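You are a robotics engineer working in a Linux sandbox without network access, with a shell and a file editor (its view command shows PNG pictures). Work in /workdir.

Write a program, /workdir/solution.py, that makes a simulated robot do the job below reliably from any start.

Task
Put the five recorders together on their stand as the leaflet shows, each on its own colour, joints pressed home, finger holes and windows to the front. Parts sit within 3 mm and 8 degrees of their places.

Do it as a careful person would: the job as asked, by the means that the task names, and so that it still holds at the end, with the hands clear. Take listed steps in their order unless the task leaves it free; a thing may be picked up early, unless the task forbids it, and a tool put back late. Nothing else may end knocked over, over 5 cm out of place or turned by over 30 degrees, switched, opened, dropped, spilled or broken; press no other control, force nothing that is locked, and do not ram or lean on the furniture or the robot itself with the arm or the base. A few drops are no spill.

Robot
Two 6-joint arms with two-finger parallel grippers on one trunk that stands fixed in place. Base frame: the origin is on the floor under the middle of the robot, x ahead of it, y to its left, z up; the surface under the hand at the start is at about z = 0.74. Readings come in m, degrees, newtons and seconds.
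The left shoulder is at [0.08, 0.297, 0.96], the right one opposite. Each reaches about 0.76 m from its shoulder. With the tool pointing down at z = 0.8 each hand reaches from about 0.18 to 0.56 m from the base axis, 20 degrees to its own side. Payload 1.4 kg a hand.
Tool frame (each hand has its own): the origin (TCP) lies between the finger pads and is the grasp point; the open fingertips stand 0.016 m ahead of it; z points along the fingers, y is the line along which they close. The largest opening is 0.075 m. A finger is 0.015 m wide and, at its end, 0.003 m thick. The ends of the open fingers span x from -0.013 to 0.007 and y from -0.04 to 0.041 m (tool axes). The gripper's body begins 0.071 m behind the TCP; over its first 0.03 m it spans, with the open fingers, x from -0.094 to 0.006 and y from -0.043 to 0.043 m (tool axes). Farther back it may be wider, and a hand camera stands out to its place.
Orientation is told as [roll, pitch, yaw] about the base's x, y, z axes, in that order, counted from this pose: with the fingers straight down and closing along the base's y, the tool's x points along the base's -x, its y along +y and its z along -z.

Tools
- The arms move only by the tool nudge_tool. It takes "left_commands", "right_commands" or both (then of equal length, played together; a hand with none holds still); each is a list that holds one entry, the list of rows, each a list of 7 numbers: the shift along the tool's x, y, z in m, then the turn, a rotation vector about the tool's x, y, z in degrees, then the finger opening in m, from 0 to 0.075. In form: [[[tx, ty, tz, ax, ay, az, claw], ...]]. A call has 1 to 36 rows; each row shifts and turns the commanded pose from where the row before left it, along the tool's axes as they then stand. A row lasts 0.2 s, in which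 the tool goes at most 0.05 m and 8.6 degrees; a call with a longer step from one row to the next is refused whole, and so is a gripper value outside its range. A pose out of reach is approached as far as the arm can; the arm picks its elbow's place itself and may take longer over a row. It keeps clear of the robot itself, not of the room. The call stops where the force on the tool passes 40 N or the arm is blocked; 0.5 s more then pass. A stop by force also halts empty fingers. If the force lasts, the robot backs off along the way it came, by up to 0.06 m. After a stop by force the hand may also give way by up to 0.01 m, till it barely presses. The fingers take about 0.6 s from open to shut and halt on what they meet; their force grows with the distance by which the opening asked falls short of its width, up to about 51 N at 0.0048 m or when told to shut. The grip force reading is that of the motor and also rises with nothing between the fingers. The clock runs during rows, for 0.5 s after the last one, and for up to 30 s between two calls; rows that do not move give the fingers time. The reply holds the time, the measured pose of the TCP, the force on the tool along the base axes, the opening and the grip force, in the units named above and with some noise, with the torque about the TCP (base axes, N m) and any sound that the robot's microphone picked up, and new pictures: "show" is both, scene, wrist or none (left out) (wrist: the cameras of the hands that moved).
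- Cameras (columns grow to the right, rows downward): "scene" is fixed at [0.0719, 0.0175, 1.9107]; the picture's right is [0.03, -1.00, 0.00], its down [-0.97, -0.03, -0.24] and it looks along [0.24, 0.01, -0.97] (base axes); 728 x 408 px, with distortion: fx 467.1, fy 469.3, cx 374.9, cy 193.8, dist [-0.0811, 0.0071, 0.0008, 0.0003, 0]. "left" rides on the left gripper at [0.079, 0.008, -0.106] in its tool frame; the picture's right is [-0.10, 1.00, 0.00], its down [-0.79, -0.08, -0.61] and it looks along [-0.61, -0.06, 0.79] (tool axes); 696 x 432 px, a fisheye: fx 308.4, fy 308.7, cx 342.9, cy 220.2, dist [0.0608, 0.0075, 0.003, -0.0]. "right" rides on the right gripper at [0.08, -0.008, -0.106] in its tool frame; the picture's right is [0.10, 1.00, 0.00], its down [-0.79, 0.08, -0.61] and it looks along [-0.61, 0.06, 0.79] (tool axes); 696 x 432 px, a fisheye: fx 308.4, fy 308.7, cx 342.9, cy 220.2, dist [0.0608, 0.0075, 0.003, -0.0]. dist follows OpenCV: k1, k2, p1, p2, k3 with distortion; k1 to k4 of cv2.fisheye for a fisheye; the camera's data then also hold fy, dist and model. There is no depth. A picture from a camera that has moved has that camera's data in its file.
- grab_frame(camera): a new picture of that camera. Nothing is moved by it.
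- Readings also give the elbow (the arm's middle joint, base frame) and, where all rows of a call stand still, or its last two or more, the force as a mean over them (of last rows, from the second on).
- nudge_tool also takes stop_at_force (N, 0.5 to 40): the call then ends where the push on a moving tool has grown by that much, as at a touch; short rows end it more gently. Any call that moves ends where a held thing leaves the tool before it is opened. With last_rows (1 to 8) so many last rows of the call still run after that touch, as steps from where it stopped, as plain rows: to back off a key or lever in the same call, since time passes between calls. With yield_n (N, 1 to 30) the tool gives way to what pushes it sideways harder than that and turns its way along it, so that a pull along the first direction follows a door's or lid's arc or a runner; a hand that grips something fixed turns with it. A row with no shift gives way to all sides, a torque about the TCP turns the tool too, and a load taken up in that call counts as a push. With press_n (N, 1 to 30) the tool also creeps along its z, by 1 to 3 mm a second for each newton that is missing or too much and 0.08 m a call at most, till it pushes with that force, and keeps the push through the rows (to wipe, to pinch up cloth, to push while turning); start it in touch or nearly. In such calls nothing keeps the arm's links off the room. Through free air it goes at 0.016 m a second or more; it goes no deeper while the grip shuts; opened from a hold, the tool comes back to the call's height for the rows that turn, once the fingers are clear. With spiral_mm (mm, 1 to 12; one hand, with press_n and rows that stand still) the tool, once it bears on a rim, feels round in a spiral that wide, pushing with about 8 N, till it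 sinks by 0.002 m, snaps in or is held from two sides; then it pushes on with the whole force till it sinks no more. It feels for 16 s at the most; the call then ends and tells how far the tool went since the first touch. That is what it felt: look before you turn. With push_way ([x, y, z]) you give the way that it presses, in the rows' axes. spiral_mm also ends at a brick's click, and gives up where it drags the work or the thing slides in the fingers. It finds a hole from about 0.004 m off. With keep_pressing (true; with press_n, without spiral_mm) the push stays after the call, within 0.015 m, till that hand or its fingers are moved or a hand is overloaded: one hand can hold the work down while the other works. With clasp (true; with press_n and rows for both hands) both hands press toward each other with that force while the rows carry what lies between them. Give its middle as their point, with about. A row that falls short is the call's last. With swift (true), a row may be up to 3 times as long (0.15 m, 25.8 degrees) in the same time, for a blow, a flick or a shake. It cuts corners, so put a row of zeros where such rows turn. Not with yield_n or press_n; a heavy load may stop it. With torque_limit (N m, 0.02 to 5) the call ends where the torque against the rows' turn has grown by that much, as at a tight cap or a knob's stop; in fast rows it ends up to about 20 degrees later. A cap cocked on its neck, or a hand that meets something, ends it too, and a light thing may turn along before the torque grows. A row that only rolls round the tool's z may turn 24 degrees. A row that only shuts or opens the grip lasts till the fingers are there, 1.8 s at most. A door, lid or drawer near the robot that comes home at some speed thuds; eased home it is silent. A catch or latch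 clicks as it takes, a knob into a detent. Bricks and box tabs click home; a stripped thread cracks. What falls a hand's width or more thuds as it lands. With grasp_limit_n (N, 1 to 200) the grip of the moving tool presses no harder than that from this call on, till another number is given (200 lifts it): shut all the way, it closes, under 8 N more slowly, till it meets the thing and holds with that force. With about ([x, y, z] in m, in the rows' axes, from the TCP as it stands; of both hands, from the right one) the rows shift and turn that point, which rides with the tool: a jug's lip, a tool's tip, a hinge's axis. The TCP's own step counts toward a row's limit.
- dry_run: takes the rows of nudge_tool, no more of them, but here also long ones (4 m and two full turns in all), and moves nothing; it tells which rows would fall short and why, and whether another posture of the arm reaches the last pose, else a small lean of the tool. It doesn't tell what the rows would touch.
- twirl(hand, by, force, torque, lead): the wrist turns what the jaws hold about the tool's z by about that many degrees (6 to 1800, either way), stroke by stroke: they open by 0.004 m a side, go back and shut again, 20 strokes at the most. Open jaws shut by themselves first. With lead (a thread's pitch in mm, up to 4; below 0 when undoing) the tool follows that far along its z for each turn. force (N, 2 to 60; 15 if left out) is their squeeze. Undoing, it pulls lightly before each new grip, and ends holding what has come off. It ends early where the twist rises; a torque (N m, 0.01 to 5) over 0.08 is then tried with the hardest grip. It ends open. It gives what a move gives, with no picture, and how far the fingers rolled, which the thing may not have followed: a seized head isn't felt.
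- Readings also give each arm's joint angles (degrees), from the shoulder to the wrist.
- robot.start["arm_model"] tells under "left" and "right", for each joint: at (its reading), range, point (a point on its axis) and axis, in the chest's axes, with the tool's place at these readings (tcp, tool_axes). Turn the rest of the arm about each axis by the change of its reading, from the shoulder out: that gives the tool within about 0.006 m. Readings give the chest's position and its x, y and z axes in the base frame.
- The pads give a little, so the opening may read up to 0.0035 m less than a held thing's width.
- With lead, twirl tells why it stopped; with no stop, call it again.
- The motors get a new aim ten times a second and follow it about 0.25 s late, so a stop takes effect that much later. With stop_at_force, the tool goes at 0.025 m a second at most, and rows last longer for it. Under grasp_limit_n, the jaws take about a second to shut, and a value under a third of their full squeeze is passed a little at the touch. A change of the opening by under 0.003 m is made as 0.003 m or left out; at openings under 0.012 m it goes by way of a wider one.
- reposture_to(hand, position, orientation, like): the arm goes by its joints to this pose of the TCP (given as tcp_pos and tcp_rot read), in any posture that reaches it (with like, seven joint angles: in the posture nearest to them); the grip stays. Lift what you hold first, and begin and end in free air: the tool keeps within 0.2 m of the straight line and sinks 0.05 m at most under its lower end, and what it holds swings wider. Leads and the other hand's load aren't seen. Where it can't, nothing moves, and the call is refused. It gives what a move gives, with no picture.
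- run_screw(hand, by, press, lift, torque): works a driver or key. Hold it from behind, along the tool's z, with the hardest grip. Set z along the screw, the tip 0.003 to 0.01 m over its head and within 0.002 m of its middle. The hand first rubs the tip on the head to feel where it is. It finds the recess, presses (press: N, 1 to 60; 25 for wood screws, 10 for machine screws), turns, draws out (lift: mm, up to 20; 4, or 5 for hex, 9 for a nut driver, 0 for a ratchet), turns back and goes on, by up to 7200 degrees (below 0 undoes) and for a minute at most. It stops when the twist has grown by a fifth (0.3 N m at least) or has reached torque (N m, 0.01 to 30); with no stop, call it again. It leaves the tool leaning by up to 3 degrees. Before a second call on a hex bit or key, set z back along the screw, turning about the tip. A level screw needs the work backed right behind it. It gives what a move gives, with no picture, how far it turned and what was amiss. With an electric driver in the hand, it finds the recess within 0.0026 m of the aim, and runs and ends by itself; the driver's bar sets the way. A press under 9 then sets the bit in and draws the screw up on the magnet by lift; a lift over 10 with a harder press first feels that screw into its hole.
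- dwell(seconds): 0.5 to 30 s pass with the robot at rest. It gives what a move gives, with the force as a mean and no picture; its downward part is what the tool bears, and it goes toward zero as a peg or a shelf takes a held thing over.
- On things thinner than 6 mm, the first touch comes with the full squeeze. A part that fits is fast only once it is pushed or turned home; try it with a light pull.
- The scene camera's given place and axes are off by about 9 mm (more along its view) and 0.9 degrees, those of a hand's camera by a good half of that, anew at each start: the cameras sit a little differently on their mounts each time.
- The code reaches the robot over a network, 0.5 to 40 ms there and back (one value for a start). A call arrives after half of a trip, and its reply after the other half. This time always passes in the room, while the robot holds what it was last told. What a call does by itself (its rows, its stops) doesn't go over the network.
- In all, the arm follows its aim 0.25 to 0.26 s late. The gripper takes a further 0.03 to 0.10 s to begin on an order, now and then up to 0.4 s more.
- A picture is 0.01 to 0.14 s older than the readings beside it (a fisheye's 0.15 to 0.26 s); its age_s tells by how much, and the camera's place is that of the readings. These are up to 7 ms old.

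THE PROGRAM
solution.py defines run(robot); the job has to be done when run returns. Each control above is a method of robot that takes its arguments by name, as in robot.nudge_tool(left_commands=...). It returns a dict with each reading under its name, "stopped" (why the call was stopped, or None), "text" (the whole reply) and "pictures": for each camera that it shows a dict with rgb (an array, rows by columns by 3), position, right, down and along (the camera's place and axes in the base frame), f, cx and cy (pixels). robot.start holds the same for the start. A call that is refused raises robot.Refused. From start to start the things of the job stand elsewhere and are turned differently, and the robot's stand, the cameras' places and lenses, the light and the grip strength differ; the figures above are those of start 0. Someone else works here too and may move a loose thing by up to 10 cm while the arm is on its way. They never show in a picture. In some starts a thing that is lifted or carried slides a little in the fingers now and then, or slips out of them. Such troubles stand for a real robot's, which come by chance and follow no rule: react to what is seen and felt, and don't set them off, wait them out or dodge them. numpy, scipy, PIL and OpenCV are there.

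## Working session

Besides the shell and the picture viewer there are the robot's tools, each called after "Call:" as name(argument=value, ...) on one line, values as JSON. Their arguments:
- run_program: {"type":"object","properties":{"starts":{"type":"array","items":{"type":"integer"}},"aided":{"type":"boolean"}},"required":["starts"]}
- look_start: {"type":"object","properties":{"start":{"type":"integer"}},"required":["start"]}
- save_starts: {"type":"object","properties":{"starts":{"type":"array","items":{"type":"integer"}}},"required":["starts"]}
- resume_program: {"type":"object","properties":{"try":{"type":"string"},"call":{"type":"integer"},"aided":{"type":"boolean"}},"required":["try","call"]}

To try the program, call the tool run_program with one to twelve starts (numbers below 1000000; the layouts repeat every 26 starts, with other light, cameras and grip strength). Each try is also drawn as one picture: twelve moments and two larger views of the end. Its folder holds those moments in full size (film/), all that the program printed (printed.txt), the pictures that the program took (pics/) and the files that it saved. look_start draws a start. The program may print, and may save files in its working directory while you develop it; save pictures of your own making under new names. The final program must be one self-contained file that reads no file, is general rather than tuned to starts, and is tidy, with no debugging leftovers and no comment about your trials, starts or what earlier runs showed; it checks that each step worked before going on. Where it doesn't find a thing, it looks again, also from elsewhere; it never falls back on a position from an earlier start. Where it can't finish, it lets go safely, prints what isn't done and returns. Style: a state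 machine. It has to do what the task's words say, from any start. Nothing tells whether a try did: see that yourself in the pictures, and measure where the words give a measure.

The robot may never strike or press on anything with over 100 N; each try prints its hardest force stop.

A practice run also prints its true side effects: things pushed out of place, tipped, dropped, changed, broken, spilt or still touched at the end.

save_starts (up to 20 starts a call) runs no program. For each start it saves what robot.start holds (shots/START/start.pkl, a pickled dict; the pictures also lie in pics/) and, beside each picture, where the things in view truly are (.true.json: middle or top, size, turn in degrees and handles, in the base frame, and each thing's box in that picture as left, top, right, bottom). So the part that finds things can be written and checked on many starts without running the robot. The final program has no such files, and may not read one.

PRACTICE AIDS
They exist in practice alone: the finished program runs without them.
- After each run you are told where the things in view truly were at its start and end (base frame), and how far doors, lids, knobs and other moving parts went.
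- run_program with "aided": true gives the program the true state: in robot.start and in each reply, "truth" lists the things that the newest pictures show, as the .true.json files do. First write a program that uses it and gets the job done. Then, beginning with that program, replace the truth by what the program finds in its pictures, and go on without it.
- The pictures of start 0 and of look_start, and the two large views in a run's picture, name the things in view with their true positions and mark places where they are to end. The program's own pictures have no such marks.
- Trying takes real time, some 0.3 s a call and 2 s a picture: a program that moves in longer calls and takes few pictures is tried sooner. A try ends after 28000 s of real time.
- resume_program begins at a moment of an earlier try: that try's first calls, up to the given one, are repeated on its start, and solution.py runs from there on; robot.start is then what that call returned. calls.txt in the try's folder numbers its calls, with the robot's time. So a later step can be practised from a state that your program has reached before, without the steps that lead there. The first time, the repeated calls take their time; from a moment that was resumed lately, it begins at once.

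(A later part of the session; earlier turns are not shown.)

```bash
cd /workdir && sed -n 1,22p src/20_arm.py && cat src/40_fitting.py src/45_search.py
```

```text
# ---------------------------------------------------------------------- arms

FLEX = np.array([0.04, 0.053, 0.038, 0.21, 0.3, 0.25]) * DEG      # per N m, between motor and link
BACKLASH = np.array([0.17, 0.08, 0.05, 0.06, 0.11, 0.06]) * DEG
FRICTION = np.array([0.45, 0.65, 1.05, 1.05, 0.9, 0.9]) * DEG     # lead at which a joint slides
FRICTION_BY_LOAD = np.array([0, 0.1, 0, 0.2, 0, 0]) * DEG         # per N m
ROW_SHIFT, ROW_TURN, ROWS = 0.045, 8 * DEG, 36
HOVER = 0.007                                                     # height from which a part is lined up
AJAR = 0.014                                                      # opening that hides least from the camera


def hand_model():
    """The hand as groups of balls (x, y, z, radius), with the side to which each group opens."""
    ribs = [(0.0135, -0.005, 0.0015, 2), (0.006, -0.012, 0.003, 2), (-0.003, -0.020, 0.004, 3),
            (-0.013, -0.029, 0.0055, 4), (-0.025, -0.040, 0.007, 4), (-0.040, -0.058, 0.0095, 5),
            (-0.061, -0.092, 0.013, 6)]
    finger = np.array([(x, radius, z, radius) for z, back, radius, count in ribs
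                       for x in np.linspace(back + 0.8 * radius, 0.0065 - 0.6 * radius, count)])
    rails = [(x, y, -0.089, 0.021) for x in (-0.079, -0.044, -0.009) for y in (-0.033, -0.011, 0.011, 0.033)]
    motor = [(-0.044, 0, z, 0.036) for z in (-0.125, -0.15, -0.175, -0.195)]


# ------------------------------------------------------------ colour and fit

# Tints as log(red / green), log(blue / green): at their dullest, at their fullest, and how far they scatter.
TINTS = {
    "red": (0.52, -0.1, 1.0, -0.1, 0.06), "cream": (0.06, -0.2, 0.16, -0.29, 0.045),
    "brown": (0.3, -0.19, 0.5, -0.32, 0.05), "blue": (0.04, 0.15, -0.26, 0.52, 0.06),
    "green": (-0.03, -0.29, -0.48, -0.42, 0.065), "ivory": (0.0, -0.1, 0.15, -0.18, 0.07),
    "wood": (0.22, -0.27, 0.28, -0.45, 0.06)}
TABLE_TINT = np.array([0.13, 0.0, -0.21])


def likeness(colours, tint):
    """How well colours suit a tint, from 0 to 1."""
    logs = np.log(colours + np.float32(6))
    u, v = logs[..., 0] - logs[..., 1] - tint[..., 0], logs[..., 2] - logs[..., 1] - tint[..., 1]
    du, dv = tint[..., 2] - tint[..., 0], tint[..., 3] - tint[..., 1]
    share = np.clip((u * du + v * dv) / (du * du + dv * dv), 0, 1)
    return np.exp(-0.5 * ((u - share * du) ** 2 + (v - share * dv) ** 2) / tint[..., 4] ** 2)


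def balance_colours(arm, views):
    """Takes the cast out of an arm's camera, with the table as its measure."""
    spots = np.stack(np.meshgrid(np.arange(0.2, 0.7, 0.02), np.arange(-0.5, 0.5, 0.02), TABLE), -1).reshape(-1, 3)
    logs = np.log(6.0 + np.vstack([sample(view.rgb, view.pixels(spots))[view.sees(spots)]
                                   for view in views if view.arm is arm]))
    arm.gains = np.exp(TABLE_TINT - np.median(logs - logs[:, 1:2], axis=0)).astype(np.float32)


def in_sight(view, points, others):
    """Which points neither the robot nor one of the other parts hides."""
    clear = view.sees(points)
    if others:
        poses = np.array([other.pose_in(view) for other in others])
        length, radius = np.array([(other.shape.length, other.shape.radius) for other in others]).T
        ray, foot, axis = unit(points - view.eye), poses[:, :3, 3] - view.eye, poses[:, :3, 2]
        slant, ahead, rise = ray @ axis.T, ray @ foot.T, (foot * axis).sum(1)
        height = np.clip((slant * ahead - rise) / (1.0001 - slant ** 2), radius / 2, length - radius / 2)
        depth = ahead + height * slant
        aside = (foot ** 2).sum(1) + 2 * height * rise + height ** 2 - depth ** 2
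        nearer = (depth > 0) & (depth < np.linalg.norm(points - view.eye, axis=-1, keepdims=True) - 0.025)
        clear &= ~(nearer & (aside < radius ** 2)).any(-1)
    return clear


EDGE_STEPS = np.arange(-20, 21)
EDGE_FILTER = np.float32((lambda d: d * np.exp(-d * d / 4.5) / 2.17)(EDGE_STEPS - EDGE_STEPS[4:-4, None]))


def trace(view, points, normals, tints, reach):
    """Edges across an outline: how far out each lies from its point, and how well it suits the part."""
    step = np.maximum(0.5 * np.linalg.norm(points - view.eye, axis=1, keepdims=True) / view.lens[0], reach / 15)
    middles = view.pixels(points)[:, None]
    across = view.pixels(points + step * normals)[:, None] - middles
    lines, aside = middles + EDGE_STEPS[:, None] * across, 1.3 * unit(across[..., ::-1] * [1, -1])
    colours = view.colours(np.array([lines - aside, lines, lines + aside])).mean(0)
    change = EDGE_FILTER @ colours / (colours.mean((1, 2), keepdims=True) + 25)
    strength = np.sqrt(change.mean(-1) ** 2 + 5 * change.var(-1)) + 1e-6
    before, here, after = strength[:, :-2], strength[:, 1:-1], strength[:, 2:]
    peaks = (here > before) & (here >= after)
    shifts = np.where(peaks, (after - before) / np.where(peaks, 2 * (2 * here - before - after), 1), 0)
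    like = likeness(colours, tints[:, None])
    inside, outside = like[:, 1:-9], like[:, 9:-1]
    merit = peaks * here ** 3 / (here ** 2 + 0.035 ** 2) / cv2.dilate(here, np.ones((1, 13)))
    return (EDGE_STEPS[5:-5] + shifts) * step, merit * (0.15 + 0.85 * inside) * (1 - 0.6 * outside)


def fit(slacks, views, others=(), reach=0.004):
    """Lays the outlines of parts on the edges in the views; returns how well each is borne out.

    slacks gives each part's freedom: some axes, and the spread of its shift and turn in them.
    """
    parts = list(slacks)
    first = [part.place for part in parts]
    firmness = np.concatenate([slacks[part][1] for part in parts] + [[0.0005] * 3 * len(views)]) ** -2.0
    values, support = np.zeros(len(firmness)), np.zeros(len(parts))
    for blur in reach * 0.4 ** np.arange(int(np.log(0.0005 / reach) / np.log(0.4)) + 1):
        lines = []
        for (i, part), (j, view) in itertools.product(enumerate(parts), enumerate(views)):
            pose = part.pose_in(view)
            points, normals, paints = part.shape.outline(carry(inverse(pose), view.eye))
            quarters = 4 * i + (points[:, 2] / part.shape.length * 3.99).astype(int)
            points, normals = carry(pose, points), normals @ pose[:3, :3].T
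            seen = in_sight(view, points + 0.001 * normals, [other for other in others if str(other) != str(part)])
            for other in others:
                if other.colour == part.colour and other.kind != part.kind:
                    seen &= ~other.shape.holds(carry(inverse(other.pose_in(view)), points))
            if seen.sum() < 6:
                continue
            points, normals = points[seen], normals[seen]
            tints = np.array([TINTS[name] for name in (part.colour, "ivory", "wood")])[paints[seen]]
            axes = pose @ inverse(part.place) @ slacks[part][0]
            rates = np.zeros((len(points), len(values)))
            rates[:, 6 * i:][:, :3] = normals @ axes[:3, :3]
            rates[:, 6 * i:][:, 3:6] = np.cross(points - axes[:3, 3], normals) @ axes[:3, :3]
            offsets, merits = trace(view, points, normals, tints, 2 * blur)
            offsets += (rates @ values)[:, None]
            rates[:, 6 * len(parts) + 3 * j:][:, :3] = normals
            grain = np.linalg.norm(points - view.eye, axis=1) / view.lens[0]
            lines.append((rates, offsets, merits, grain, quarters[seen]))
        if not lines:
            break
        rates, offsets, merits, grain, quarters = map(np.concatenate, zip(*lines))
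        for share in np.geomspace(1, 0.35, 6):
            width = np.hypot(0.7 * blur * share, 0.5 * grain)
            pulls = merits * np.exp(-0.5 * ((offsets - (rates @ values)[:, None]) / width[:, None]) ** 2)
            total = pulls.sum(1)
            weighted = rates.T / (total + 0.15) / (2 * width) ** 2
            values = np.linalg.solve(weighted * total @ rates + np.diag(firmness), weighted @ (pulls * offsets).sum(1))
        for i, part in enumerate(parts):
            part.place = slacks[part][0] @ twist(values[6 * i:][:6]) @ inverse(slacks[part][0]) @ first[i]
        sought, met = (np.bincount(quarters, share / grain, 4 * len(parts)).reshape(-1, 4)
                       for share in (1, total / (total + 0.15)))
        support = sought.sum(1) / ((sought * (sought + 10000) / (met + 3500)).sum(1) + 10000)
    return support


SPINS = np.arange(-180, 180) * DEG


def mark_darkness(part, view, others):
    """For each mark and each turn of the part: darkness found and expected, noise, and how square the view is."""
    pose, shape = part.pose_in(view), part.shape
    ahead, aside = (unit(carry(inverse(pose), view.eye) * [1, 1, 0]) @ turn(2, SPINS)).T[:2]
    grain = np.linalg.norm(carry(pose, shape.length / 2 * Z) - view.eye) / view.lens[0]
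    depth, shadow = RECESS if part.kind == "head" else (0, 0)
    for height, angle, tall, wide in shape.marks:
        out, beyond, half = turn(2, SPINS + angle)[..., 0], tall + 2.2 * grain, wide / shape.radius_at(height) / DEG
        heights = height + np.reshape([-0.3 * tall, 0.3 * tall, -beyond - shadow, beyond], (4, 1, 1))
        points = carry(pose, (shape.radius_at(heights) + 0.0003 - depth) * out + heights * Z)
        normals = unit(np.cross(np.cross(Z, out) @ pose[:3, :3].T, points[3] - points[2]))
        facing = (normals * unit(view.eye - points[0])).sum(1)
        clear = (facing > 0.1) & in_sight(view, points[0] + 0.002 * normals, others)
        light = (view.colours(view.pixels(points)) - view.black * view.arm.gains).max(-1)
        plain = np.maximum(light[2:].min(0), 3)
        darkness = np.clip((light[2:].min(0) - light[:2].mean(0)) / plain, -0.3, 1)
        found = gaussian_filter1d(darkness * clear, 0.6 * half, mode="wrap")
        area = tall * wide * np.maximum(facing, 0) / grain ** 2
        plainly = np.clip(facing / 0.2 - 1.6, 0, 1) * minimum_filter1d(clear, int(2 * half), mode="wrap")
        noise, square = 2.5 / plain, np.abs(ahead)
        if part.kind == "head":                                   # a window is told by its nearer rim, which shows sharply
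            slope = gaussian_filter1d(darkness, 1.5, order=1, mode="wrap") * clear
            rim = np.where(aside > 0, -np.roll(slope, -round(half)), np.roll(slope, round(half)))
            found, noise, square = np.minimum(6 * rim, 1.5 * found), noise / 2, square ** 0.5
        yield found, 0.75 * plainly * area / (area + 2), 0.04 + noise, square


def face(part, views, others):
    """Turns a part's axes so that x points where its holes or window are; tells whether they were seen squarely."""
    marks = []
    for view in views if len(part.shape.marks) else ():
        twin = replace(part)
        if fit({twin: (twin.place, [0.001] * 3 + [0.004] * 2 + [0.0001])}, [view], others, 0.002)[0] > 0.3:
            places = twin.place @ frame(np.outer(np.linspace(-0.02, 0.02, 5), Z) * part.shape.length)
            marks += max((list(mark_darkness(replace(twin, place=place), view, others)) for place in places),
                         key=lambda marks: sum(found * expected / (noise + 0.1) for found, expected, noise, _ in marks).max())
    if not marks:
        return False
    found, expected, noise, square = np.moveaxis(marks, 1, 0)
    evidence = ((np.clip(found, 0, 1.3 * expected) - expected / 2) * expected / (noise ** 2 + expected ** 2 / 50)).sum(0)
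    against = np.minimum(maximum_filter1d(evidence, 25, mode="wrap"), 0)
    part.faced &= bool(against[len(SPINS) // 2] > -12)
    odds = evidence + part.doubt + np.log1p(300 * part.faced * np.exp(-0.5 * (SPINS / (12 * DEG)) ** 2))
    belief, best = np.exp(odds - odds.max()), odds.argmax()
    near = np.abs(wrap(SPINS - SPINS[best])) < 12 * DEG
    seen = bool(evidence[best] > 7 and belief[near].sum() > 0.95 * belief.sum())
    squarely = seen and bool((square * (np.minimum(found, expected) > 0.15))[:, best].max() > 0.65)
    if seen:
        darkness = (expected * (0.02 + square ** 4) / noise ** 2)[:, best] @ found * near
        belief = np.maximum(darkness - 0.85 * darkness.max(), 0)
    spin = np.angle(belief @ np.exp(1j * SPINS))
    if squarely or not part.faced or seen and abs(spin) > 10 * DEG:
        part.place = part.place @ frame(rotation=turn(2, spin))
        part.faced, part.sure = seen, squarely
        part.doubt = np.roll(part.doubt + against, -round(spin / DEG)) * (not seen)
    return squarely


# -------------------------------------------------------------------- search

CELL, LAYER = 0.005, 0.018
LAYERS = TABLE + 0.012 + LAYER * np.arange(8)
TABLE_CORNERS = np.array([[0.13, -0.69], [0.88, 0.69]])


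def colour_maps(view):
    """For each pixel, how much it looks like a part of each colour."""
    colours = cv2.GaussianBlur(view.rgb * view.arm.gains, (0, 0), 1.0)
    maps = {colour: likeness(colours, np.float32(TINTS[colour])) for colour in COLOURS}
    # The table is cream too, so cream counts only beside a crisp edge between cream and cream.
    light = np.log(colours.mean(-1) + 25)
    edges = np.hypot(cv2.Sobel(light, -1, 1, 0), cv2.Sobel(light, -1, 0, 1)) / 8
    edges = np.clip((edges - cv2.blur(edges, (11, 11)) - 0.003) / 0.008, 0, 1)
    edges = cv2.blur(edges * cv2.erode(maps["cream"], np.ones((7, 7))), (3, 3))
    disc = cv2.getStructuringElement(cv2.MORPH_ELLIPSE, (21, 21))
    maps["cream"] = cv2.morphologyEx(maps["cream"], cv2.MORPH_CLOSE, disc) * np.minimum(1.5 * cv2.dilate(edges, disc), 1)
    return np.dstack(list(maps.values()))


class Votes:
    """How strongly some views speak for each colour, on a grid in the space over the table."""

    def __init__(self, views, corners=TABLE_CORNERS):
        axes = [np.arange(low, high, CELL) for low, high in np.transpose(corners)]
        self.grid = np.stack(np.meshgrid(*axes, LAYERS, indexing="ij"), -1).astype(np.float32)
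        self.votes = np.zeros(self.grid.shape[:3] + (len(COLOURS),), np.float32)
        total = np.full(self.grid.shape[:3] + (1,), 1.5, np.float32)
        for view in views:
            pixels = view.pixels(self.grid)
            seen = view.sees(self.grid, pixels)
            weight = 1 / (0.05 + ((self.grid[seen] - view.eye) ** 2).sum(-1, keepdims=True))
            self.votes[seen] += weight * sample(colour_maps(view), pixels[seen])
            total[seen] += weight
        self.votes /= total
        self.open = np.ones(self.grid.shape[:3], bool)

    def at(self, colour, points, anywhere=True):
        cells = np.rint((points - self.grid[0, 0, 0]) / [CELL, CELL, LAYER]).astype(int)
        cells = np.moveaxis(np.clip(cells, 0, np.array(self.grid.shape[:3]) - 1), -1, 0)
        return self.votes[(*cells, COLOURS.index(colour))] * (anywhere | self.open[tuple(cells)])

    def strike(self, solid, margin):
        """Rules out the room that something known fills."""
        near = solid.near(self.grid, margin)
        self.open[near] &= solid.distance(self.grid[near]) > margin

    def guesses(self, part, count):
        """The likeliest poses of a part, standing and lying."""
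        length, own = part.shape.length, self.votes[..., COLOURS.index(part.colour)]
        contrast = (cv2.blur(own, (3, 3)) - cv2.blur(own, (17, 17))) * self.open
        along = np.linspace(-0.38, 0.38, 7)[:, None] * length * Z
        about = turn(2, np.arange(12) * np.pi / 6)[..., 0] * ([[0.03], [0.05]] * 6)
        core = np.vstack([along + 0.007 * side for side in (X, Y, -X, -Y)])
        beside = np.vstack([along + 0.032 * X, along - 0.032 * X, np.outer([-1, 1] * 3, Z) * (length / 2 + 0.008)])
        lying = turn(2, np.arange(18) * np.pi / 18) @ turn(0, np.pi / 2)
        for layer, height, axes, around in [(2, TABLE + length / 2 + 0.004, np.eye(3)[None], about),
                                            (0, TABLE + part.shape.radius, lying, beside),
                                            (2, TABLE + part.shape.radius + 0.022, lying, beside)]:
            cells = np.argsort(-contrast[..., layer], axis=None)[:1200]
            middles = self.grid[..., 0, :].reshape(-1, 3)[cells] * [1, 1, 0] + height * Z
            poses = frame(middles[:, None], axes).reshape(-1, 4, 4)
            inside = np.sqrt(self.at(part.colour, carry(poses, core), False)).mean(1) ** 2
            scores = inside - 0.8 * self.at(part.colour, carry(poses, around)).mean(1)
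            for rank in range(count):
                best = scores.argmax()
                yield scores[best] / (1 + rank), poses[best] @ frame(-length / 2 * Z)
                scores[np.linalg.norm(poses[:, :3, 3] - poses[best, :3, 3], axis=1) < 0.022] = -1

    def stand(self):
        """The likeliest pose of the stand: x points to its front."""
        middles = self.grid[..., 0, :].reshape(-1, 1, 3)
        found = []
        for axes in turn(2, np.pi + np.arange(-12, 13, 3) * DEG):
            scores = sum(self.at(colour, middles + (seat + 0.013 * np.array([X, Y, -X, -Y])) @ axes.T).sum(1)
                         for colour, seat in zip(COLOURS, SEATS))
            found.append((scores.max(), frame([*middles[scores.argmax(), 0, :2], TABLE + STAND_SIZE[2]], axes)))
        return max(found, key=lambda each: each[0])[1]
```

```bash
cd /workdir && cat src/50_scene.py src/55_room.py
```

```text
# --------------------------------------------------------------------- scene

SEEN = 0.42                                                       # support from which a fit is believed
GLIMPSED = 0.27                                                   # support that will do where a part is expected
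CLEARLY = 0.07                                                    # more support that a freer fit must have


def loose(part, shift, rise, tilt):
    """The freedom, for fit(), of a part that rests somewhere. Only a head's outline tells its spin."""
    spin = 15 * shift if part.kind == "head" and not part.sure else 0.0001
    if part.upright:
        return frame(part.point(0)), [shift, shift, rise, tilt, tilt, spin]
    across = unit(np.cross(part.pose[:3, 2], Z))
    axes = np.column_stack([across, np.cross(part.pose[:3, 2], across), part.pose[:3, 2]])
    return frame(part.point(0.5), axes), [shift, rise, shift, tilt, 20 * shift, spin]


def gripped(part, shift):
    """The freedom, for fit(), of a part between the fingers."""
    axis = part.place[:3, 2]
    across = unit(np.cross(Y, axis))
    spin = 15 if part.kind == "head" and not part.sure else 0.01
    return (frame(rotation=np.column_stack([across, np.cross(axis, across), axis])),
            np.multiply([1, 0.5, 1, 15 if part.kind == "foot" else 8, 25, spin], shift))


class Scene:
    """What is known of the things on the table."""

    def __init__(self):
        shapes = {(kind, small): Shape(kind, small) for kind in KINDS for small in (False, True)}
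        self.parts = {(colour, kind): Part(colour, kind, shapes[kind, colour in SMALL], faced=kind in ("seat", "head"))
                      for kind in ("seat", "body", "head", "foot") for colour in COLOURS}
        self.fixtures = {"table": Solid(frame((0.5, 0, TABLE - 0.1)), (1, 2, 0.1)),
                         "plate": Solid(frame((0, 0, 0.8225)), (0.15, 0.515, 0.0325)),
                         "trunk": Solid(frame((-0.08, 0, 1.3)), 0.5 * Z, 0.05)}
        self.table_spots = np.zeros((0, 3))

    def of_kind(self, kind):
        return [self.parts[colour, kind] for colour in COLOURS]

    @property
    def pieces(self):
        return [part for part in self.parts.values() if part.kind != "seat"]

    @property
    def known(self):
        return [part for part in self.parts.values() if part.place is not None]

    def besides(self, part):
        return [other for other in self.known if other is not part]

    def mate(self, part):
        """What a part belongs on."""
        return self.parts[part.colour, KINDS[KINDS.index(part.kind) - 1]]

    def stack(self, part):
        """A part and those joined to it below."""
        return [part] + (self.stack(self.mate(part)) if part.joined else [])

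    def off_nest(self, part):
        """From where a part's lower end belongs to where it is."""
        mate = self.mate(part)
        return part.point(0) - carry(mate.pose, mate.shape.nest * Z)

    def seated(self, part):
        """Whether a part is on the one below it, and that on its peg; a head needn't be all the way down."""
        if part.kind == "seat":
            return True
        if part.place is None or part.pose[2, 2] < 0.99 or not self.seated(self.mate(part)):
            return False
        aside = np.linalg.norm((part.point(0) - self.parts[part.colour, "seat"].point(0))[:2])
        return aside < 0.011 and -0.007 < self.off_nest(part)[2] < (0.016 if part.kind == "head" else 0.007)

    def due(self, part):
        """Whether something is amiss with a part that can be put right now."""
        covered = any(self.mate(other) is part and self.seated(other) for other in self.pieces)
        return self.fault(part) and not covered and self.seated(part if part.joined else self.mate(part))

    def turns(self, part):
        """By how much a part and each of those joined to it are turned from the front."""
        front = yaw(self.parts[part.colour, "seat"].pose)
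        return np.unwrap([wrap(yaw(each.pose) - front) for each in self.stack(part)])

    def off_front(self, part):
        return (self.turns(part).min() + self.turns(part).max()) / 2

    def fault(self, part):
        """What is still amiss with a part, or None. A recorder is trued up finely once it is whole."""
        if not self.seated(part):
            return "is not in its place"
        if not part.joined and part.kind != "foot":
            return "is not pressed home"
        askew = np.abs(self.turns(part)).max() > (4 if part.kind == "head" else 10) * DEG
        if not part.faced or askew and abs(self.off_front(part)) > 1.5 * DEG:
            return "does not face the front"
        return None

    def due_pose(self, part):
        """Where a part belongs: in line with the one below, and once joined to that, facing front with it."""
        mate = self.mate(part)
        if part.joined:
            return about(part.point(0), -self.off_front(part)) @ part.pose
        if not self.seated(mate):
            return self.due_pose(mate) @ frame(mate.shape.nest * Z)
        facing = yaw(self.parts[part.colour, "seat"].pose) + self.off_front(mate)
        return frame(carry(mate.pose, mate.shape.nest * Z), turn(2, facing))

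    def shown(self, part, view):
        """The share of a part that nothing hides in a view."""
        probes = carry(part.pose_in(view), np.outer(np.arange(0.1, 1, 0.2), Z) * part.shape.length)
        clear = in_sight(view, probes, self.besides(part))
        rays = probes + np.geomspace(0.06, 0.9, 12)[:, None, None] * (view.eye - probes)
        for solid in self.fixtures.values():
            clear &= (solid.distance(rays) > 0).all(0)
        return clear.mean()

    def nearest(self, part, views, count=7):
        """The closest views of a part."""
        views = sorted(views, key=lambda view: np.linalg.norm(view.eye - part.point(0.5)))
        return tuple(itertools.islice((view for view in views if self.shown(part, view) > 0.5), count))

    def let_go(self, part):
        """Notes that a part, with those joined to it, rests where it is."""
        for each in reversed(self.stack(part)):
            each.place, each.holder, each.sure = each.pose, None, False
            if self.seated(each):
                settling = self.off_nest(each) * [1, 1, each.joined or each.kind != "head"]
                each.place = frame(each.point(0) - settling, turn(2, yaw(each.pose)))

    def sight(self, part, views):
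        """Brings a resting part's pose up to date; tells whether the views show it about there."""
        enough, place = GLIMPSED + 0.03, None
        for shift in (0.002, 0.007):
            trial = replace(part)
            support = fit({trial: loose(trial, shift, shift / 2, 3 * shift)}, views, self.known, 2 * shift)[0]
            if support > enough:
                enough, place = support + CLEARLY, trial.place
            if support > SEEN:
                break
        if place is not None:
            for below in self.stack(part)[1:]:
                below.place = about(below.point(0), yaw(place) - yaw(part.pose)) @ below.place
            part.place = place
        return place is not None

    def face_stack(self, part, views):
        """Finds where a part and those joined to it face; a window can't be told from the fingers beside it."""
        stack = self.stack(part)
        before = [each.place for each in stack]
        spins = {each: yaw(inverse(place) @ each.place) for each, place in zip(stack, before)
                 if not (each.kind == "head" and each.holder) and face(each, views, self.besides(each))}
        for each, place in zip(stack, before):
            if part.joined and each not in spins:
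                each.place, each.faced = place @ frame(rotation=turn(2, np.mean([*spins.values()] or 0))), True

    def gauge(self, part, views, mate=None):
        """Measures how a part lies in the fingers, and with that where its mate stands."""
        square = twist([0, 0, 0, *np.cross(Y, part.place[:3, 2]) * part.place[1, 2]])
        enough, best = GLIMPSED, None
        for shift, motion in [(0.002, frame()), (0.006, frame()), (0.006, square)]:
            trials = [replace(part, place=motion @ part.place)] + ([replace(mate)] if mate else [])
            slacks = {each: gripped(each, shift) if each.holder else loose(each, 0.002, 0.001, 0.01) for each in trials}
            support = fit(slacks, views, self.known, 2 * shift).min()
            if support > enough:
                enough, best = support + CLEARLY, trials
            if support > SEEN + CLEARLY:
                break
        if not best:
            raise Hitch("it isn't seen in the fingers as it should be")
        for each, trial in zip((part, mate), best):
            each.place = trial.place
            self.face_stack(each, views)

    def gone(self, views):
        """The loose parts that these views should show and don't."""
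        for part in self.known:
            if not part.holder and not self.seated(part):
                clear = [view for view in views
                         if np.linalg.norm(view.eye - part.point(0.5)) < 0.38 and self.shown(part, view) == 1]
                trial = replace(part)
                if clear and fit({trial: loose(trial, 0.002, 0.001, 0.01)}, clear, self.known)[0] < GLIMPSED:
                    yield part

    def find_leaflet(self, points):
        """The leaflet is the plane on the table that bears most of the matched spots."""
        points = points[Solid(frame((0.72, 0, 0.93)), (0.28, 0.6, 0.17)).near(points, 0)]
        if len(points) < 30:
            raise Hitch("no leaflet is seen")
        terms = np.column_stack([points[:, 1:], np.ones(len(points))])
        picks = DICE.integers(len(points), size=(300, 3))
        near = np.abs(points[:, 0] - (np.linalg.pinv(terms[picks]) @ points[picks, :1])[..., 0] @ terms.T) < 0.003
        near = near[near.sum(1).argmax()]
        back = unit(np.r_[1, -np.linalg.lstsq(terms[near], points[near, 0], rcond=None)[0][:2]])
        axes = np.column_stack([back, unit(np.cross(Z, back)), np.cross(back, unit(np.cross(Z, back)))])
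        low, high = (points[near] @ axes).min(0) - [0, 0.008, 0.04], (points[near] @ axes).max(0) + [0.12, 0.008, 0.01]
        self.fixtures["leaflet"] = Solid(frame(axes @ (low + high) / 2, axes), (high - low) / 2)

    def find_stand(self, votes, views):
        stand, seats = votes.stand(), self.of_kind("seat")
        for seat, spot in zip(seats, SEATS):
            seat.place = stand @ frame(spot)
        support = np.array([fit({seat: loose(seat, 0.01, 0.01, 0.001)}, self.nearest(seat, views), reach=0.012)[0]
                            for seat in seats])
        if np.median(support) < 0.3:
            raise Hitch("the stand is not seen")
        spots = np.array([seat.point(0) for seat in seats])
        row = np.median([unit(b - a) for a, b in itertools.combinations(spots, 2)], axis=0)
        axes = turn(2, np.arctan2(-row[0], row[1]))
        stand = frame(np.median(spots - SEATS @ axes.T, axis=0), axes)
        for seat, spot in zip(seats, SEATS):
            seat.place = stand @ frame(spot)
        self.fixtures["stand"] = Solid(stand @ frame(-STAND_SIZE / 2 * Z), STAND_SIZE / 2)

    def find_supports(self):
        """The drying board's pegs are where bodies stand raised; there is table as far as things are on it."""
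        for body in self.of_kind("body"):
            if body in self.known and body.upright and abs(body.point(0)[2] - TABLE - BOARD_SIZE[2]) < 0.008:
                self.fixtures[f"peg of the {body}"] = Solid(frame(body.point(0) + BOARD_PEG / 2 * Z), BOARD_PEG / 2 * Z, 0.005)
        pegs = [solid.pose[:2, 3] for name, solid in self.fixtures.items() if name.startswith("peg")]
        if pegs:
            (x, y), (first, second), angle = cv2.minAreaRect(np.float32(pegs))
            axes = turn(2, (angle + 90 * (first < second)) * DEG)
            self.fixtures["board"] = Solid(frame((x, y, TABLE + BOARD_SIZE[2] / 2), axes), BOARD_SIZE / 2)
        things = np.vstack([self.table_spots] + [part.point(0.5) for part in self.known])
        axes = [np.arange(low, high, 0.015) for low, high in zip(things.min(0)[:2], things.max(0)[:2])]
        self.table_spots = np.stack(np.meshgrid(*axes, TABLE), -1).reshape(-1, 3)

    def find(self, parts, votes, views):
        """Looks for parts wherever their colours show."""
        for part in parts:
            part.place = None
        for name in ("stand", "leaflet"):
            votes.strike(self.fixtures[name], 0.007)
        for part in self.known:
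            votes.strike(part.solid, 0.004)
        for effort, part in itertools.product((3, 36), parts):
            if part.place is not None:
                continue
            guesses = [pose for _, pose in sorted(votes.guesses(part, 5), key=lambda guess: -guess[0])[:8]]
            for pose in (guesses[:1] + guesses[:3]) * 7:
                middle = frame(carry(pose, part.shape.length / 2 * Z))
                guesses.append(middle @ twist(DICE.normal(0, [0.012, 0.012, 0, 0, 0, 0.15])) @ inverse(middle) @ pose)
            best = (SEEN + 0.15 / effort, None)
            for guess in guesses[:effort]:
                best = max([best, *self.try_out(part, guess, views)], key=lambda result: result[0])
                if best[0] > SEEN + 0.06:
                    break
            part.place = best[1]
            if part.place is not None:
                votes.strike(part.solid, 0.004)

    def retrieve(self, part, haunts, middle, views):
        """Seeks a missing part at some likely poses, then round a spot on the table; tells whether it is found."""
        for part.place in haunts:
            if self.sight(part, views):
                break
        else:
            part.faced, part.sure, part.joined, part.doubt = part.kind == "head", False, False, 0.0
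            self.find([part], Votes(views, np.clip(middle[:2] + [[-0.24], [0.24]], *TABLE_CORNERS)), views)
            if part.place is None:
                return False
        self.face_stack(part, views)
        self.find_supports()
        return True

    def try_out(self, part, guess, views):
        """Fits from a guessed pose, both ways round if it is a lying one: their support and pose."""
        flipped = guess @ frame(part.shape.length * Z, turn(1, np.pi))
        for start in [guess] if guess[2, 2] > 0.9 else [guess, flipped]:
            trial = replace(part, place=start)
            near = self.nearest(trial, views)
            support = fit({trial: loose(trial, 0.01, 0.007, 0.05)}, near, self.known, 0.014)[0]
            apart = all(other.solid.distance(trial.point(0.5)) > 0.003 for other in self.known if other.kind != "seat")
            if not (apart and len(near) > 1 and support > GLIMPSED):
                continue
            yield support, trial.place
            for spin in AROUND[6::6] if part.kind == "head" else ():
                rolled = replace(trial, place=trial.place @ frame(rotation=turn(2, spin)))
                yield fit({rolled: loose(rolled, 0.007, 0.004, 0.02)}, near, self.known, 0.006)[0] - 0.02, rolled.place

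    def slope(self):
        """The motion that lays the plane on which the parts rest onto the table's."""
        floors = {"seat": STAND_SIZE[2], "body": BOARD_SIZE[2]}
        terms = np.array([[*part.point(0.5)[:2], 1] for part in self.known])
        heights = np.array([(part.point(0)[2] if part.upright else part.point(0.4)[2] - part.shape.radius)
                            - floors.get(part.kind, 0) - TABLE for part in self.known])
        weights = np.ones(len(terms))
        for _ in range(20):
            plane = np.linalg.lstsq(terms * weights[:, None], heights * weights, rcond=None)[0]
            weights = 1 / np.hypot(terms @ plane - heights, 0.001)
        return frame((TABLE - plane[2]) * Z) @ twist([0, 0, 0, -plane[1], plane[0], 0]) @ frame(-TABLE * Z)


# ---------------------------------------------------------------- free space

AMPLE = 0.035                                                     # gaps beyond this are not measured
BERTH = 0.022                                                     # gap kept on the way
WARINESS = 0.02                                                   # more gap, kept from the other arm
COARSE = (ARM_GROUPS > 1) | (np.arange(len(ARM_GROUPS)) % 5 == 0)  # enough balls for a rough look


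class Room:
    """The free space round one arm, with what it holds and with the other arm if that is given."""

    def __init__(self, scene, arm, rival=None, without=(), to_come=(), wariness=WARINESS):
        self.arm, self.scene = arm, scene
        self.solids = [*scene.fixtures.values(), *to_come] + [
            part.solid for part in scene.known if part.holder is not arm and part not in without]
        self.load, self.radii = np.zeros((0, 3)), ARM_RADII
        for part in scene.known:
            if part.holder is arm and part not in without:
                heights = np.linspace(0.008, part.shape.length - 0.008, 9)
                self.load = carry(part.place, np.outer(heights, Z))
                self.radii = np.r_[ARM_RADII, part.shape.radius_at(heights) + 0.002]
        self.rival = rival and np.column_stack([rival.balls(rival.angles, rival.width), ARM_RADII])[COARSE]
        self.wariness = wariness
        self.column = Solid(frame(arm.shoulder - 0.04 * Z), 0.08 * Z, 0.05)

    def balls(self, angles, opening):
        return np.concatenate([self.arm.balls(angles, opening), carry(self.arm.pose(angles), self.load)], -2)

    def gaps(self, balls):
        """The free gap round each ball, for each of several postures."""
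        gaps = np.full(balls.shape[:2], AMPLE)
        radii, low, high = np.broadcast_to(self.radii, gaps.shape), balls.min((0, 1)), balls.max((0, 1))
        reach = AMPLE + self.radii.max()
        for solid in self.solids:
            if solid.near(np.clip(solid.pose[:3, 3], low, high), reach):
                near = solid.near(balls, reach)
                gaps[near] = np.minimum(gaps[near], solid.distance(balls[near]) - radii[near])
        if self.rival is not None:
            to_rival = (cdist(self.rival[:, :3], balls.reshape(-1, 3)) - self.rival[:, 3:]).min(0)
            gaps = np.minimum(gaps, to_rival.reshape(gaps.shape) - radii - self.wariness)
        outer = np.r_[np.flatnonzero(COARSE & np.isin(ARM_GROUPS, (0, 1, 4))), len(ARM_RADII):gaps.shape[1]]
        to_arm = np.linalg.norm(balls[:, outer, None] - balls[:, None, np.flatnonzero(ARM_GROUPS == 7)], axis=-1)
        to_self = np.minimum(to_arm.min(-1) - ARM_RADII[-1], self.column.distance(balls[:, outer]))
        gaps[:, outer] = np.minimum(gaps[:, outer], to_self - self.radii[outer])
        return gaps

    def cost(self, angles, opening, least, plenty):
        """What speaks against each of these postures, given the least and an ample gap for each ball."""
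        cost = self.arm.strain(angles)
        able = np.isfinite(cost)
        if able.any():
            balls = self.balls(angles[able], np.broadcast_to(opening, able.shape)[able, None, None])
            cost[able] += shortfall(self.gaps(balls), least, plenty).max(-1)
        return cost

    def route(self, goal, opening):
        """Joint angles by way of which the arm gets to a posture, if need be back along its trail; or None."""
        ends = np.array([self.arm.angles, goal])
        end_balls = self.balls(ends, opening)
        end_gaps = self.gaps(end_balls)

        def travel(a, b):
            return (np.abs(a - b) * [0.55, 0.55, 0.45, 0.25, 0.2, 0.1]).sum(-1)

        def clear(postures, berth):
            balls = self.balls(postures, opening)
            eased = end_gaps[:, None] - 0.002 + 10 * berth * np.linalg.norm(balls - end_balls[:, None], axis=-1)
            return (self.gaps(balls) >= np.minimum(eased.min(0), berth)).all()

        def free(a, b, berth):
            way = np.linspace(a, b, int(travel(a, b) / 0.02) + 3)
            return outreach(way).min() > 0.04 and clear(way[::-5], berth) and clear(way, berth)

        def branches(node, berth):
            lifts = DICE.normal([0, 0, 1], [0.4, 0.4, 0], (8, 3)) * DICE.uniform(0, 0.45, (8, 1)) ** 2
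            backs = DICE.normal([0, 0, -0.02, 0, 0, 0], [0, 0, 0.03, 0.12, 0.12, 0.12], (8, 6))
            swings = DICE.normal([0, -0.3, 0, 0, 0, 0], [0.3, 0.25, 0.35, 0.35, 0.3, 0.3], (8, 6))
            vias = DICE.permutation([*self.arm.solve(frame(lifts) @ self.arm.pose(node) @ twist(backs)), *node + swings])
            vias = vias[(joint_margin(vias - self.arm.offset) > 4 * DEG) & (vias[:, 2] > 20 * DEG)]
            return [via for via in vias[:4] if free(node, via, berth)]

        # Two trees of paths, one from each end, grow till they meet; the gap kept shrinks if that takes long.
        if free(*ends, BERTH):
            return [goal]
        trees = [[[end]] for end in ends]
        for side, berth in zip(itertools.cycle((0, 1)), BERTH * np.minimum(np.linspace(1.25, 0.4, 240), 1)):
            path = trees[side][int(len(trees[side]) * DICE.random() ** 2)]
            for via in branches(path[-1], berth):
                trees[side].append(path + [via])
                rest = min(trees[1 - side], key=lambda other: travel(via, other[-1]) + 0.4 * other[-1][1])
                if free(via, rest[-1], berth):
                    way, route = (path + [via] + rest[::-1])[::1 - 2 * side], []
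                    while len(way) > 1:
                        way = way[next(i for i in range(len(way) - 1, 0, -1) if i == 1 or free(way[0], way[i], berth)):]
                        route.append(way[0])
                    return route
        way = [ends[0], *self.arm.trail, goal]
        return way[1:] if all(free(a, b, BERTH / 4) for a, b in zip(way, way[1:])) else None

    def vantages(self, points, distance, appeal, others):
        """Postures from which the camera sees these points, best first; appeal rates the ways from them to the eye."""
        arm, middle, count = self.arm, points.mean(0), 9000
        ways = (turn(2, DICE.uniform(-np.pi, np.pi, count)) @ turn(1, -DICE.uniform(0, 1.2, count) ** 2))[..., 0]
        ranges = distance * np.exp(DICE.uniform(-0.1, 0.7, count))
        across = unit(np.cross(ways, DICE.normal([0, 0, -0.8], 1, (count, 3))))
        aside = twist(DICE.uniform([0, 0, 0, -0.45, -0.5, 0], [0, 0, 0, -0.15, 0.5, 0], (count, 6)))
        cameras = frame(middle + ways * ranges[:, None], np.stack([across, np.cross(across, ways), -ways], -1)) @ aside
        angles = arm.solve(cameras @ inverse(arm.mount))
        cost = 2 * np.log(ranges / distance) - appeal(ways) + 0.05 * np.abs(angles - arm.angles).sum(1)
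        cost += 2 * np.maximum(-arm.sign * angles[:, 0] - 30 * DEG, 0)
        best = np.argsort(cost + arm.strain(angles))[:400]
        angles, cameras = angles[best], cameras[best]
        cost = cost[best] + self.cost(angles, AJAR, BERTH, AMPLE)
        column, row = np.moveaxis(fisheye(carry(inverse(cameras), points), arm.lens) - arm.lens[2:4], -1, 0)
        seen = (np.abs(row) < 200) & (np.hypot(row, column) < 300) & (row < 1.1 * np.abs(column) - 75)
        rays = cameras[:, None, :3, 3] - points
        beads = [(*part.point(share), part.solid.radius) for part in others for share in np.arange(0.1, 1, 0.2)]
        for *spot, radius in [*self.rival, *beads]:
            share = np.clip(((spot - points) * rays).sum(-1) / (rays ** 2).sum(-1), 0, 1)
            seen &= np.linalg.norm(points + share[..., None] * rays - spot, axis=-1) > radius + 0.004
        for solid in self.scene.fixtures.values():
            seen &= (solid.distance(points + np.geomspace(0.06, 0.9, 8)[:, None, None, None] * rays) > 0).all(0)
        cost += 5 * (1 - seen.mean(1))
        return [(cost[i], arm, angles[i]) for i in np.argsort(cost)[:4] if np.isfinite(cost[i])]
```

```bash
cd /workdir && cat src/60_plan.py src/70_pilot.py
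```

```text
# ------------------------------------------------------------------ planning

TURNS = np.arange(36) * 10 * DEG
LEANS = np.r_[-140:-70:10, -70:-45:5, -45:30:15, 30:80:5, 80:141:10] * DEG
GRIP_SHARES = {"foot": (0.85,), "body": (0.52, 0.66, 0.8), "head": (0.27, 0.38, 0.55, 0.72)}
STOPOVER = {"foot": 0.0, "body": 0.6, "head": np.inf}             # cost of letting go of a part on its mate
STANDOFF = 0.055                                                  # from where the hand looks before it takes hold
HEADROOM = 0.02                                                   # over the height at which a part comes free
PRESS = 30.0                                                      # N that a posture must be able to give
BLIND = 6.0                                                       # cost of joining a head whose window is not sure
AWKWARD = 1.15                                                    # cost from which a lying part is hard to take
LEAST_GAP = np.select([ARM_RADII < 0.0035, ARM_GROUPS < 2, ARM_GROUPS < 5], [0.0, 0.002, 0.003], 0.008)


@dataclass(eq=False)
class Station:
    """Where a part can be set down."""
    pose: np.ndarray
    cost: float = 0.0                 # of using it as a stop on the way
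    depth: float = 0.0                # how far the part sinks onto a peg or into a joint
    mate: Part = None


@dataclass(eq=False)
class Move:
    """One spell in one hand."""
    part: Part
    arm: Arm
    grasp: np.ndarray                 # the tool's pose in the part's axes
    opening: float
    source: Station
    target: Station
    last: bool                        # whether it leaves the part in its place, facing front
    cost: float                       # of this and all later moves of the part


def grasps_of(part, shares, leans, skews, shorts):
    """Tool poses in a part's axes: so far up it, leaning along it, askew to it and short of its axis."""
    share, lean, skew, short = np.array(list(itertools.product(shares, leans, skews, shorts))).T
    tools = frame(np.outer(share * part.shape.length, Z), turn(0, skew) @ hand_axes(0.0, lean)) @ frame(np.outer(-short, Z))
    bulk = HAND[HAND_SIDE == 0]
    return tools[(part.solid.distance(carry(part.pose @ tools, bulk[:, :3])) - bulk[:, 3]).min(1) > 0.004]


class Planner:
    """Finds the cheapest chain of grasps that brings a part to its place."""

    def __init__(self, scene, arms, part, shunned=(), to_come=()):
        self.scene, self.arms, self.part, self.shunned = scene, arms, part, shunned
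        self.rooms = [Room(scene, arm, without=[part]) for arm in arms]
        self.later_rooms = [Room(scene, arm, without=[part], to_come=to_come) for arm in arms]
        mate = scene.mate(part)
        stopover = 0.0 if part.joined else STOPOVER[part.kind]
        self.goal = Station(scene.due_pose(part), stopover, mate.shape.length - mate.shape.nest, mate)
        peg = scene.fixtures.get(f"peg of the {part}")
        on_peg = peg is not None and peg.distance(part.point(0)) < 0.005
        self.source = Station(part.pose, depth=self.goal.depth if scene.seated(part) else BOARD_PEG * on_peg)
        short = 0.0 if part.upright else max(0.0185 - part.point(0.6)[2] + part.bottom, 0.0)
        self.use(grasps_of(part, GRIP_SHARES[part.kind], LEANS, [0.0], [short]))

    def use(self, tools):
        """Takes these grasps, each in all turns round the part, as those to choose from."""
        self.grasps = frame(rotation=turn(2, TURNS)) @ tools[:, None]
        self.heights, self.leans = tools[:, 2, 3], np.arctan2(-tools[:, 2, 0], -tools[:, 2, 2])
        self.skews, self.shorts = np.abs(tools[:, 2, 1]), np.linalg.norm(tools[:, :2, 3], axis=1)
        self.openings = 2 * self.part.shape.radius + np.minimum(0.024 - 2 * self.shorts, 0.018) + 0.035 * self.skews

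    def costs(self, station, rooms):
        """What speaks against each grasp, for each arm, with the part at a station."""
        tools, costs = station.pose @ self.grasps, []
        for room in rooms:
            cost = np.where((tools[..., 2, 2] < 0.2) & (np.abs(tools[..., 2, 1]) < 0.7), 0.0, np.inf)
            for poses, least in [(tools, LEAST_GAP), (tools @ frame(-STANDOFF / 2 * Z), LEAST_GAP),
                                 (tools @ frame(-STANDOFF * Z), LEAST_GAP + 0.004),
                                 (frame((station.depth + HEADROOM) * Z) @ tools, LEAST_GAP + 0.002)]:
                able = np.nonzero(np.isfinite(cost))
                more = room.cost(room.arm.solve(poses[able]), self.openings[able[0]], least, least + 0.014)
                cost[able] = np.maximum(cost[able], more)
            able = np.nonzero(np.isfinite(cost))
            if station.mate and not self.part.joined and len(able[0]):
                cost[able] += self.joining_cost(room.arm, station, tools[able], self.leans[able[0]])
            for arm, tool in self.shunned:
                unlike = (((tools - tool) * [1, 1, 1, 12]) ** 2).sum((-1, -2))
                cost += 0.7 * np.exp(-unlike / 0.3) * (arm is room.arm)
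            costs.append(cost)
        return np.array(costs) + self.wobble(station)[:, None]

    def wobble(self, station):
        """A cost for grasps that hold the part unsteadily or show little of it to the camera."""
        cost = 1.5 * self.skews + 100 * np.maximum(self.shorts - 0.005, 0)
        if station.pose[2, 2] < 0.9:
            return 0.5 * cost + 0.3 * np.abs(self.heights / self.part.shape.length - 0.45)
        cost += 0.4 * (self.leans < 0) + 0.3 * (self.leans < 20 * DEG) + np.where(self.skews > 0.2, 9, 0)
        if self.part.kind == "head":
            to_ring = 0.7 * self.part.shape.length - self.heights
            on_ring = to_ring * (np.sin(self.leans) - 0.9 * np.cos(self.leans)) < 0.019
            cost += (on_ring & (self.leans > 0) | (to_ring < 0.01)) * (0.8 if station.mate else 0.1)
        return cost

    def joining_cost(self, arm, station, tools, leans):
        """A cost for postures in which the part's lower end is hard to see, to steer or to press."""
        angles = arm.solve(tools)
        rates = arm.rates(angles, np.broadcast_to(station.pose[:3, 3], (len(angles), 3)))
        cost = shortfall(np.linalg.svd(rates[..., [1, 3, 4]])[1][:, -1], 0.025, 0.1)
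        beyond = carry(inverse(tools @ arm.mount), station.pose[:3, 3] - 0.02 * Z)
        cost += 0.6 * (np.abs(fisheye(beyond, arm.lens)[:, 1] - 100) > 92)
        if self.part.kind != "foot":
            cost += shortfall(joint_margin(arm.aim_to_push(angles, -PRESS * Z)), 2 * DEG, 8 * DEG)
            cost += 0.5 * np.sin(leans) ** 4
        return cost

    def table_stations(self):
        """Free places on the table on which the part can stand, and those on which it can lie."""
        part, spots = self.part, self.scene.table_spots
        solids = [solid for solid in self.rooms[0].solids if solid is not self.scene.fixtures["table"]]
        clear = np.min([solid.distance(spots + z * Z) for solid in solids for z in (0.012, 0.06)], axis=0)
        handy = np.min([np.abs(np.linalg.norm((spots - arm.shoulder)[:, :2], axis=1) - 0.38) for arm in self.arms], 0)
        merit = np.minimum(clear, 0.11) - 0.2 * handy - 0.06 * np.linalg.norm(spots - part.point(0.5), axis=1)
        merit[clear < 0.04] = -np.inf
        standing, lying = [], []
        while np.isfinite(merit.max()) and len(standing) < 9:
            best = merit.argmax()
            cost = 1.5 * (part.kind == "body") + shortfall(clear[best], 0.03, 0.07)
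            standing.append(Station(frame(spots[best]), cost + 0.1))
            if abs(part.pose[2, 2]) < 0.4 and clear[best] > part.shape.length / 2 + 0.015 and len(lying) < 24:
                level = turn(0, np.pi / 2) @ turn(2, np.arctan2(part.pose[2, 0], part.pose[2, 1]))
                middles = frame(spots[best] + part.shape.radius * Z, turn(2, AROUND[::6]) @ level)
                lying += [Station(pose, 0.3) for pose in middles @ frame(-part.shape.length / 2 * Z)]
            merit[np.linalg.norm(spots - spots[best], axis=1) < 0.09] = -np.inf
        return standing, lying

    def add_makeshift_grasps(self):
        """Adds the best of the shallow and skewed grasps that will do to bring a lying part nearer."""
        usual, leans = self.grasps[:, 0], np.r_[35:66:5, 115:146:5] * DEG
        self.use(grasps_of(self.part, (0.13, 0.3, 0.5, 0.72, 0.8), np.r_[leans, -leans],
                           np.arange(-45, 46, 15) * DEG, (0.002, 0.006, 0.01)))
        ranks = np.argsort(self.costs(self.source, self.rooms).min((0, 2)))
        self.use(np.concatenate([usual, self.grasps[ranks[:12], 0]]))

    def taking(self):
        """What speaks against each grasp as the first one."""
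        if self.part.holder:
            self.use(np.concatenate([self.grasps[:, 0], inverse(self.part.place)[None]]))
            cost = np.full((len(self.arms),) + self.grasps.shape[:2], np.inf)
            cost[self.arms.index(self.part.holder), -1, 0] = 0
            return cost
        if not self.part.upright and self.costs(self.source, self.rooms).min() > AWKWARD:
            self.add_makeshift_grasps()
        return self.costs(self.source, self.rooms)

    def plan(self, to_table=False):
        """The first move of the cheapest chain, or None."""
        taking = self.taking()
        costs = {self.goal: self.costs(self.goal, self.later_rooms)}
        if self.part.upright and not self.part.holder and not self.scene.seated(self.part):
            costs[self.source] = self.costs(self.source, self.later_rooms)
        move = self.search(taking, costs, to_table)
        if np.isfinite(taking.min()) and not self.part.joined:
            for stations, enough in zip(self.table_stations(), (2.2, 6.0)):
                if move.cost > enough:
                    costs.update({station: self.costs(station, self.later_rooms) for station in stations})
                    move = self.search(taking, costs, to_table)
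        return move if np.isfinite(move.cost) else None

    def plan_to_let_go(self):
        """A move that only brings the held part down on the table, as nearly flat or upright as may be."""
        part, arm, opening = self.part, self.part.holder, self.openings[0]
        spots = np.array([station.pose[:3, 3] for station in self.table_stations()[0]])
        axes = hand_axes(*DICE.uniform([-2, 0, -2], [2, 1.5, 2], (500, 3)).T) @ part.place[:3, :3]
        lows = (part.shape.rings @ axes[:, 2].T).min((0, 1))
        poses = frame(spots[:, None] - np.c_[axes[:, :2, 2] * part.shape.length / 2, lows], axes).reshape(-1, 4, 4)
        cost = 10 * np.abs(np.sin(2 * np.arccos(poses[:, 2, 2]))) + 10 * (poses[:, 2, 2] < -0.5)
        for back in (0, STANDOFF):
            angles = arm.solve(poses @ inverse(part.place) @ frame(-back * Z))
            cost += self.rooms[self.arms.index(arm)].cost(angles, opening, LEAST_GAP, AMPLE)
        return Move(part, arm, inverse(part.place), opening, self.source, Station(poses[cost.argmin()]), False, np.inf)

    def blindness(self, pose):
        """A cost for taking a head to its goal from a pose in which its window is hard to see, or may roll away."""
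        if self.part.kind != "head" or self.part.joined:
            return 0.0
        return max(pose[0, 0], 0) if pose[2, 2] > 0.9 else BLIND

    def search(self, taking, costs, to_table):
        """Works back from the goal to what it costs to finish from each grasp; picks the first move by that."""
        part, last = self.part, costs[self.goal]
        stops = [(replace(station, pose=station.pose @ frame(rotation=turn(2, angle))), np.roll(cost, -step, -1))
                 for station, cost in costs.items() if np.isfinite(cost.min() + station.cost)
                 for step, angle in enumerate(TURNS if station.pose[2, 2] > 0.9 else [0.0])]
        options = []
        for _ in range(3):
            onward = np.min([cost for _, cost in options], axis=0, initial=np.inf)
            options = [(stop, cost + stop.cost + 1 + (cost + np.minimum(onward, last + self.blindness(stop.pose))).min())
                       for stop, cost in stops]
        options.append((self.goal, last + BLIND * (part.kind == "head" and not (part.sure or part.joined))))
        options = [(stop, taking + cost + (np.inf if to_table and stop.mate else 0)) for stop, cost in options]
        target, cost = min(options, key=lambda option: option[1].min())
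        side, row, step = np.unravel_index(cost.argmin(), cost.shape)
        return Move(part, self.arms[side], self.grasps[row, step], self.openings[row], self.source, target,
                    target is self.goal, cost.min())


# ------------------------------------------------------------ getting around

PARK = (0.25, 0.56, 1.06, 30, 35, 0)


class Pilot:
    """Takes the arms from place to place, clear of everything known."""

    def __init__(self, rig, scene):
        self.rig, self.scene = rig, scene
        self.unknown = []                                         # room in which a missing part may be
        self.last = None                                          # the arm that moved last

    def room(self, arm, wariness=WARINESS):
        return Room(self.scene, arm, self.rig.other(arm), to_come=self.unknown, wariness=wariness)

    def go(self, arm, angles, opening):
        """Tells whether the arm has got to these joint angles."""
        for wariness in WARINESS * np.arange(1, 4):
            route = joint_margin(angles - arm.offset) > 2 * DEG and self.room(arm, wariness).route(angles, max(opening, arm.width))
            if not route:
                break
            arm.opening, self.last = opening, arm
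            with suppress(Baulk):
                self.rig.glide({arm: route})
                return True
        return False

    def park(self, *arms):
        for arm in sorted(arms, key=lambda arm: arm is not self.last):
            if np.abs(arm.angles - arm.posture(*PARK)).max() > 3 * DEG and not self.go(arm, arm.posture(*PARK), AJAR):
                raise Hitch(f"the {arm.side} arm has no free way back")

    def reach(self, arm, tool, opening):
        """Brings a hand to a pose, with the other one out of the way."""
        self.park(self.rig.other(arm))
        if not self.go(arm, arm.solve(tool), opening):
            raise Hitch("there is no free way there")

    def post(self, arms, points, distance, appeal, parts):
        """Brings the camera of one of these arms to where it sees some points of some parts; returns that arm."""
        others = [other for other in self.scene.known if other not in parts]
        found = [each for arm in arms for each in self.room(arm, 1.5 * WARINESS).vantages(np.array(points), distance, appeal, others)]
        for _, arm, angles in sorted(found, key=lambda each: each[0]):
            if self.go(arm, angles, AJAR):
                return arm
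        raise Hitch("there is no place to look from")

    def confront(self, arms, parts):
        """Posts a camera in front of the holes or windows of some parts."""
        points = [carry(part.pose, [part.shape.radius, 0, height + 0.005 * side])
                  for part in parts for height in part.shape.marks[[0, len(part.shape.marks) // 2], 0] for side in (-1, 1)]
        return self.post(arms, points, 0.16, lambda ways: 5 * ways @ parts[0].pose[:3, 0], parts)

    def look_round(self, middle):
        """Views of a stretch of the table from three sides."""
        points, views = middle + 0.03 * Z + 0.1 * turn(2, AROUND[::6])[..., 0], []

        def appeal(ways):
            return 2 * ways[:, 2] - sum(3 * np.maximum(ways @ unit(view.eye - middle), 0) ** 6 for view in views)

        for _ in range(3):
            arm = self.post(self.rig.arms, points, 0.3, appeal, [])
            views += self.rig.look(arm)
            self.park(arm)
        return views
```

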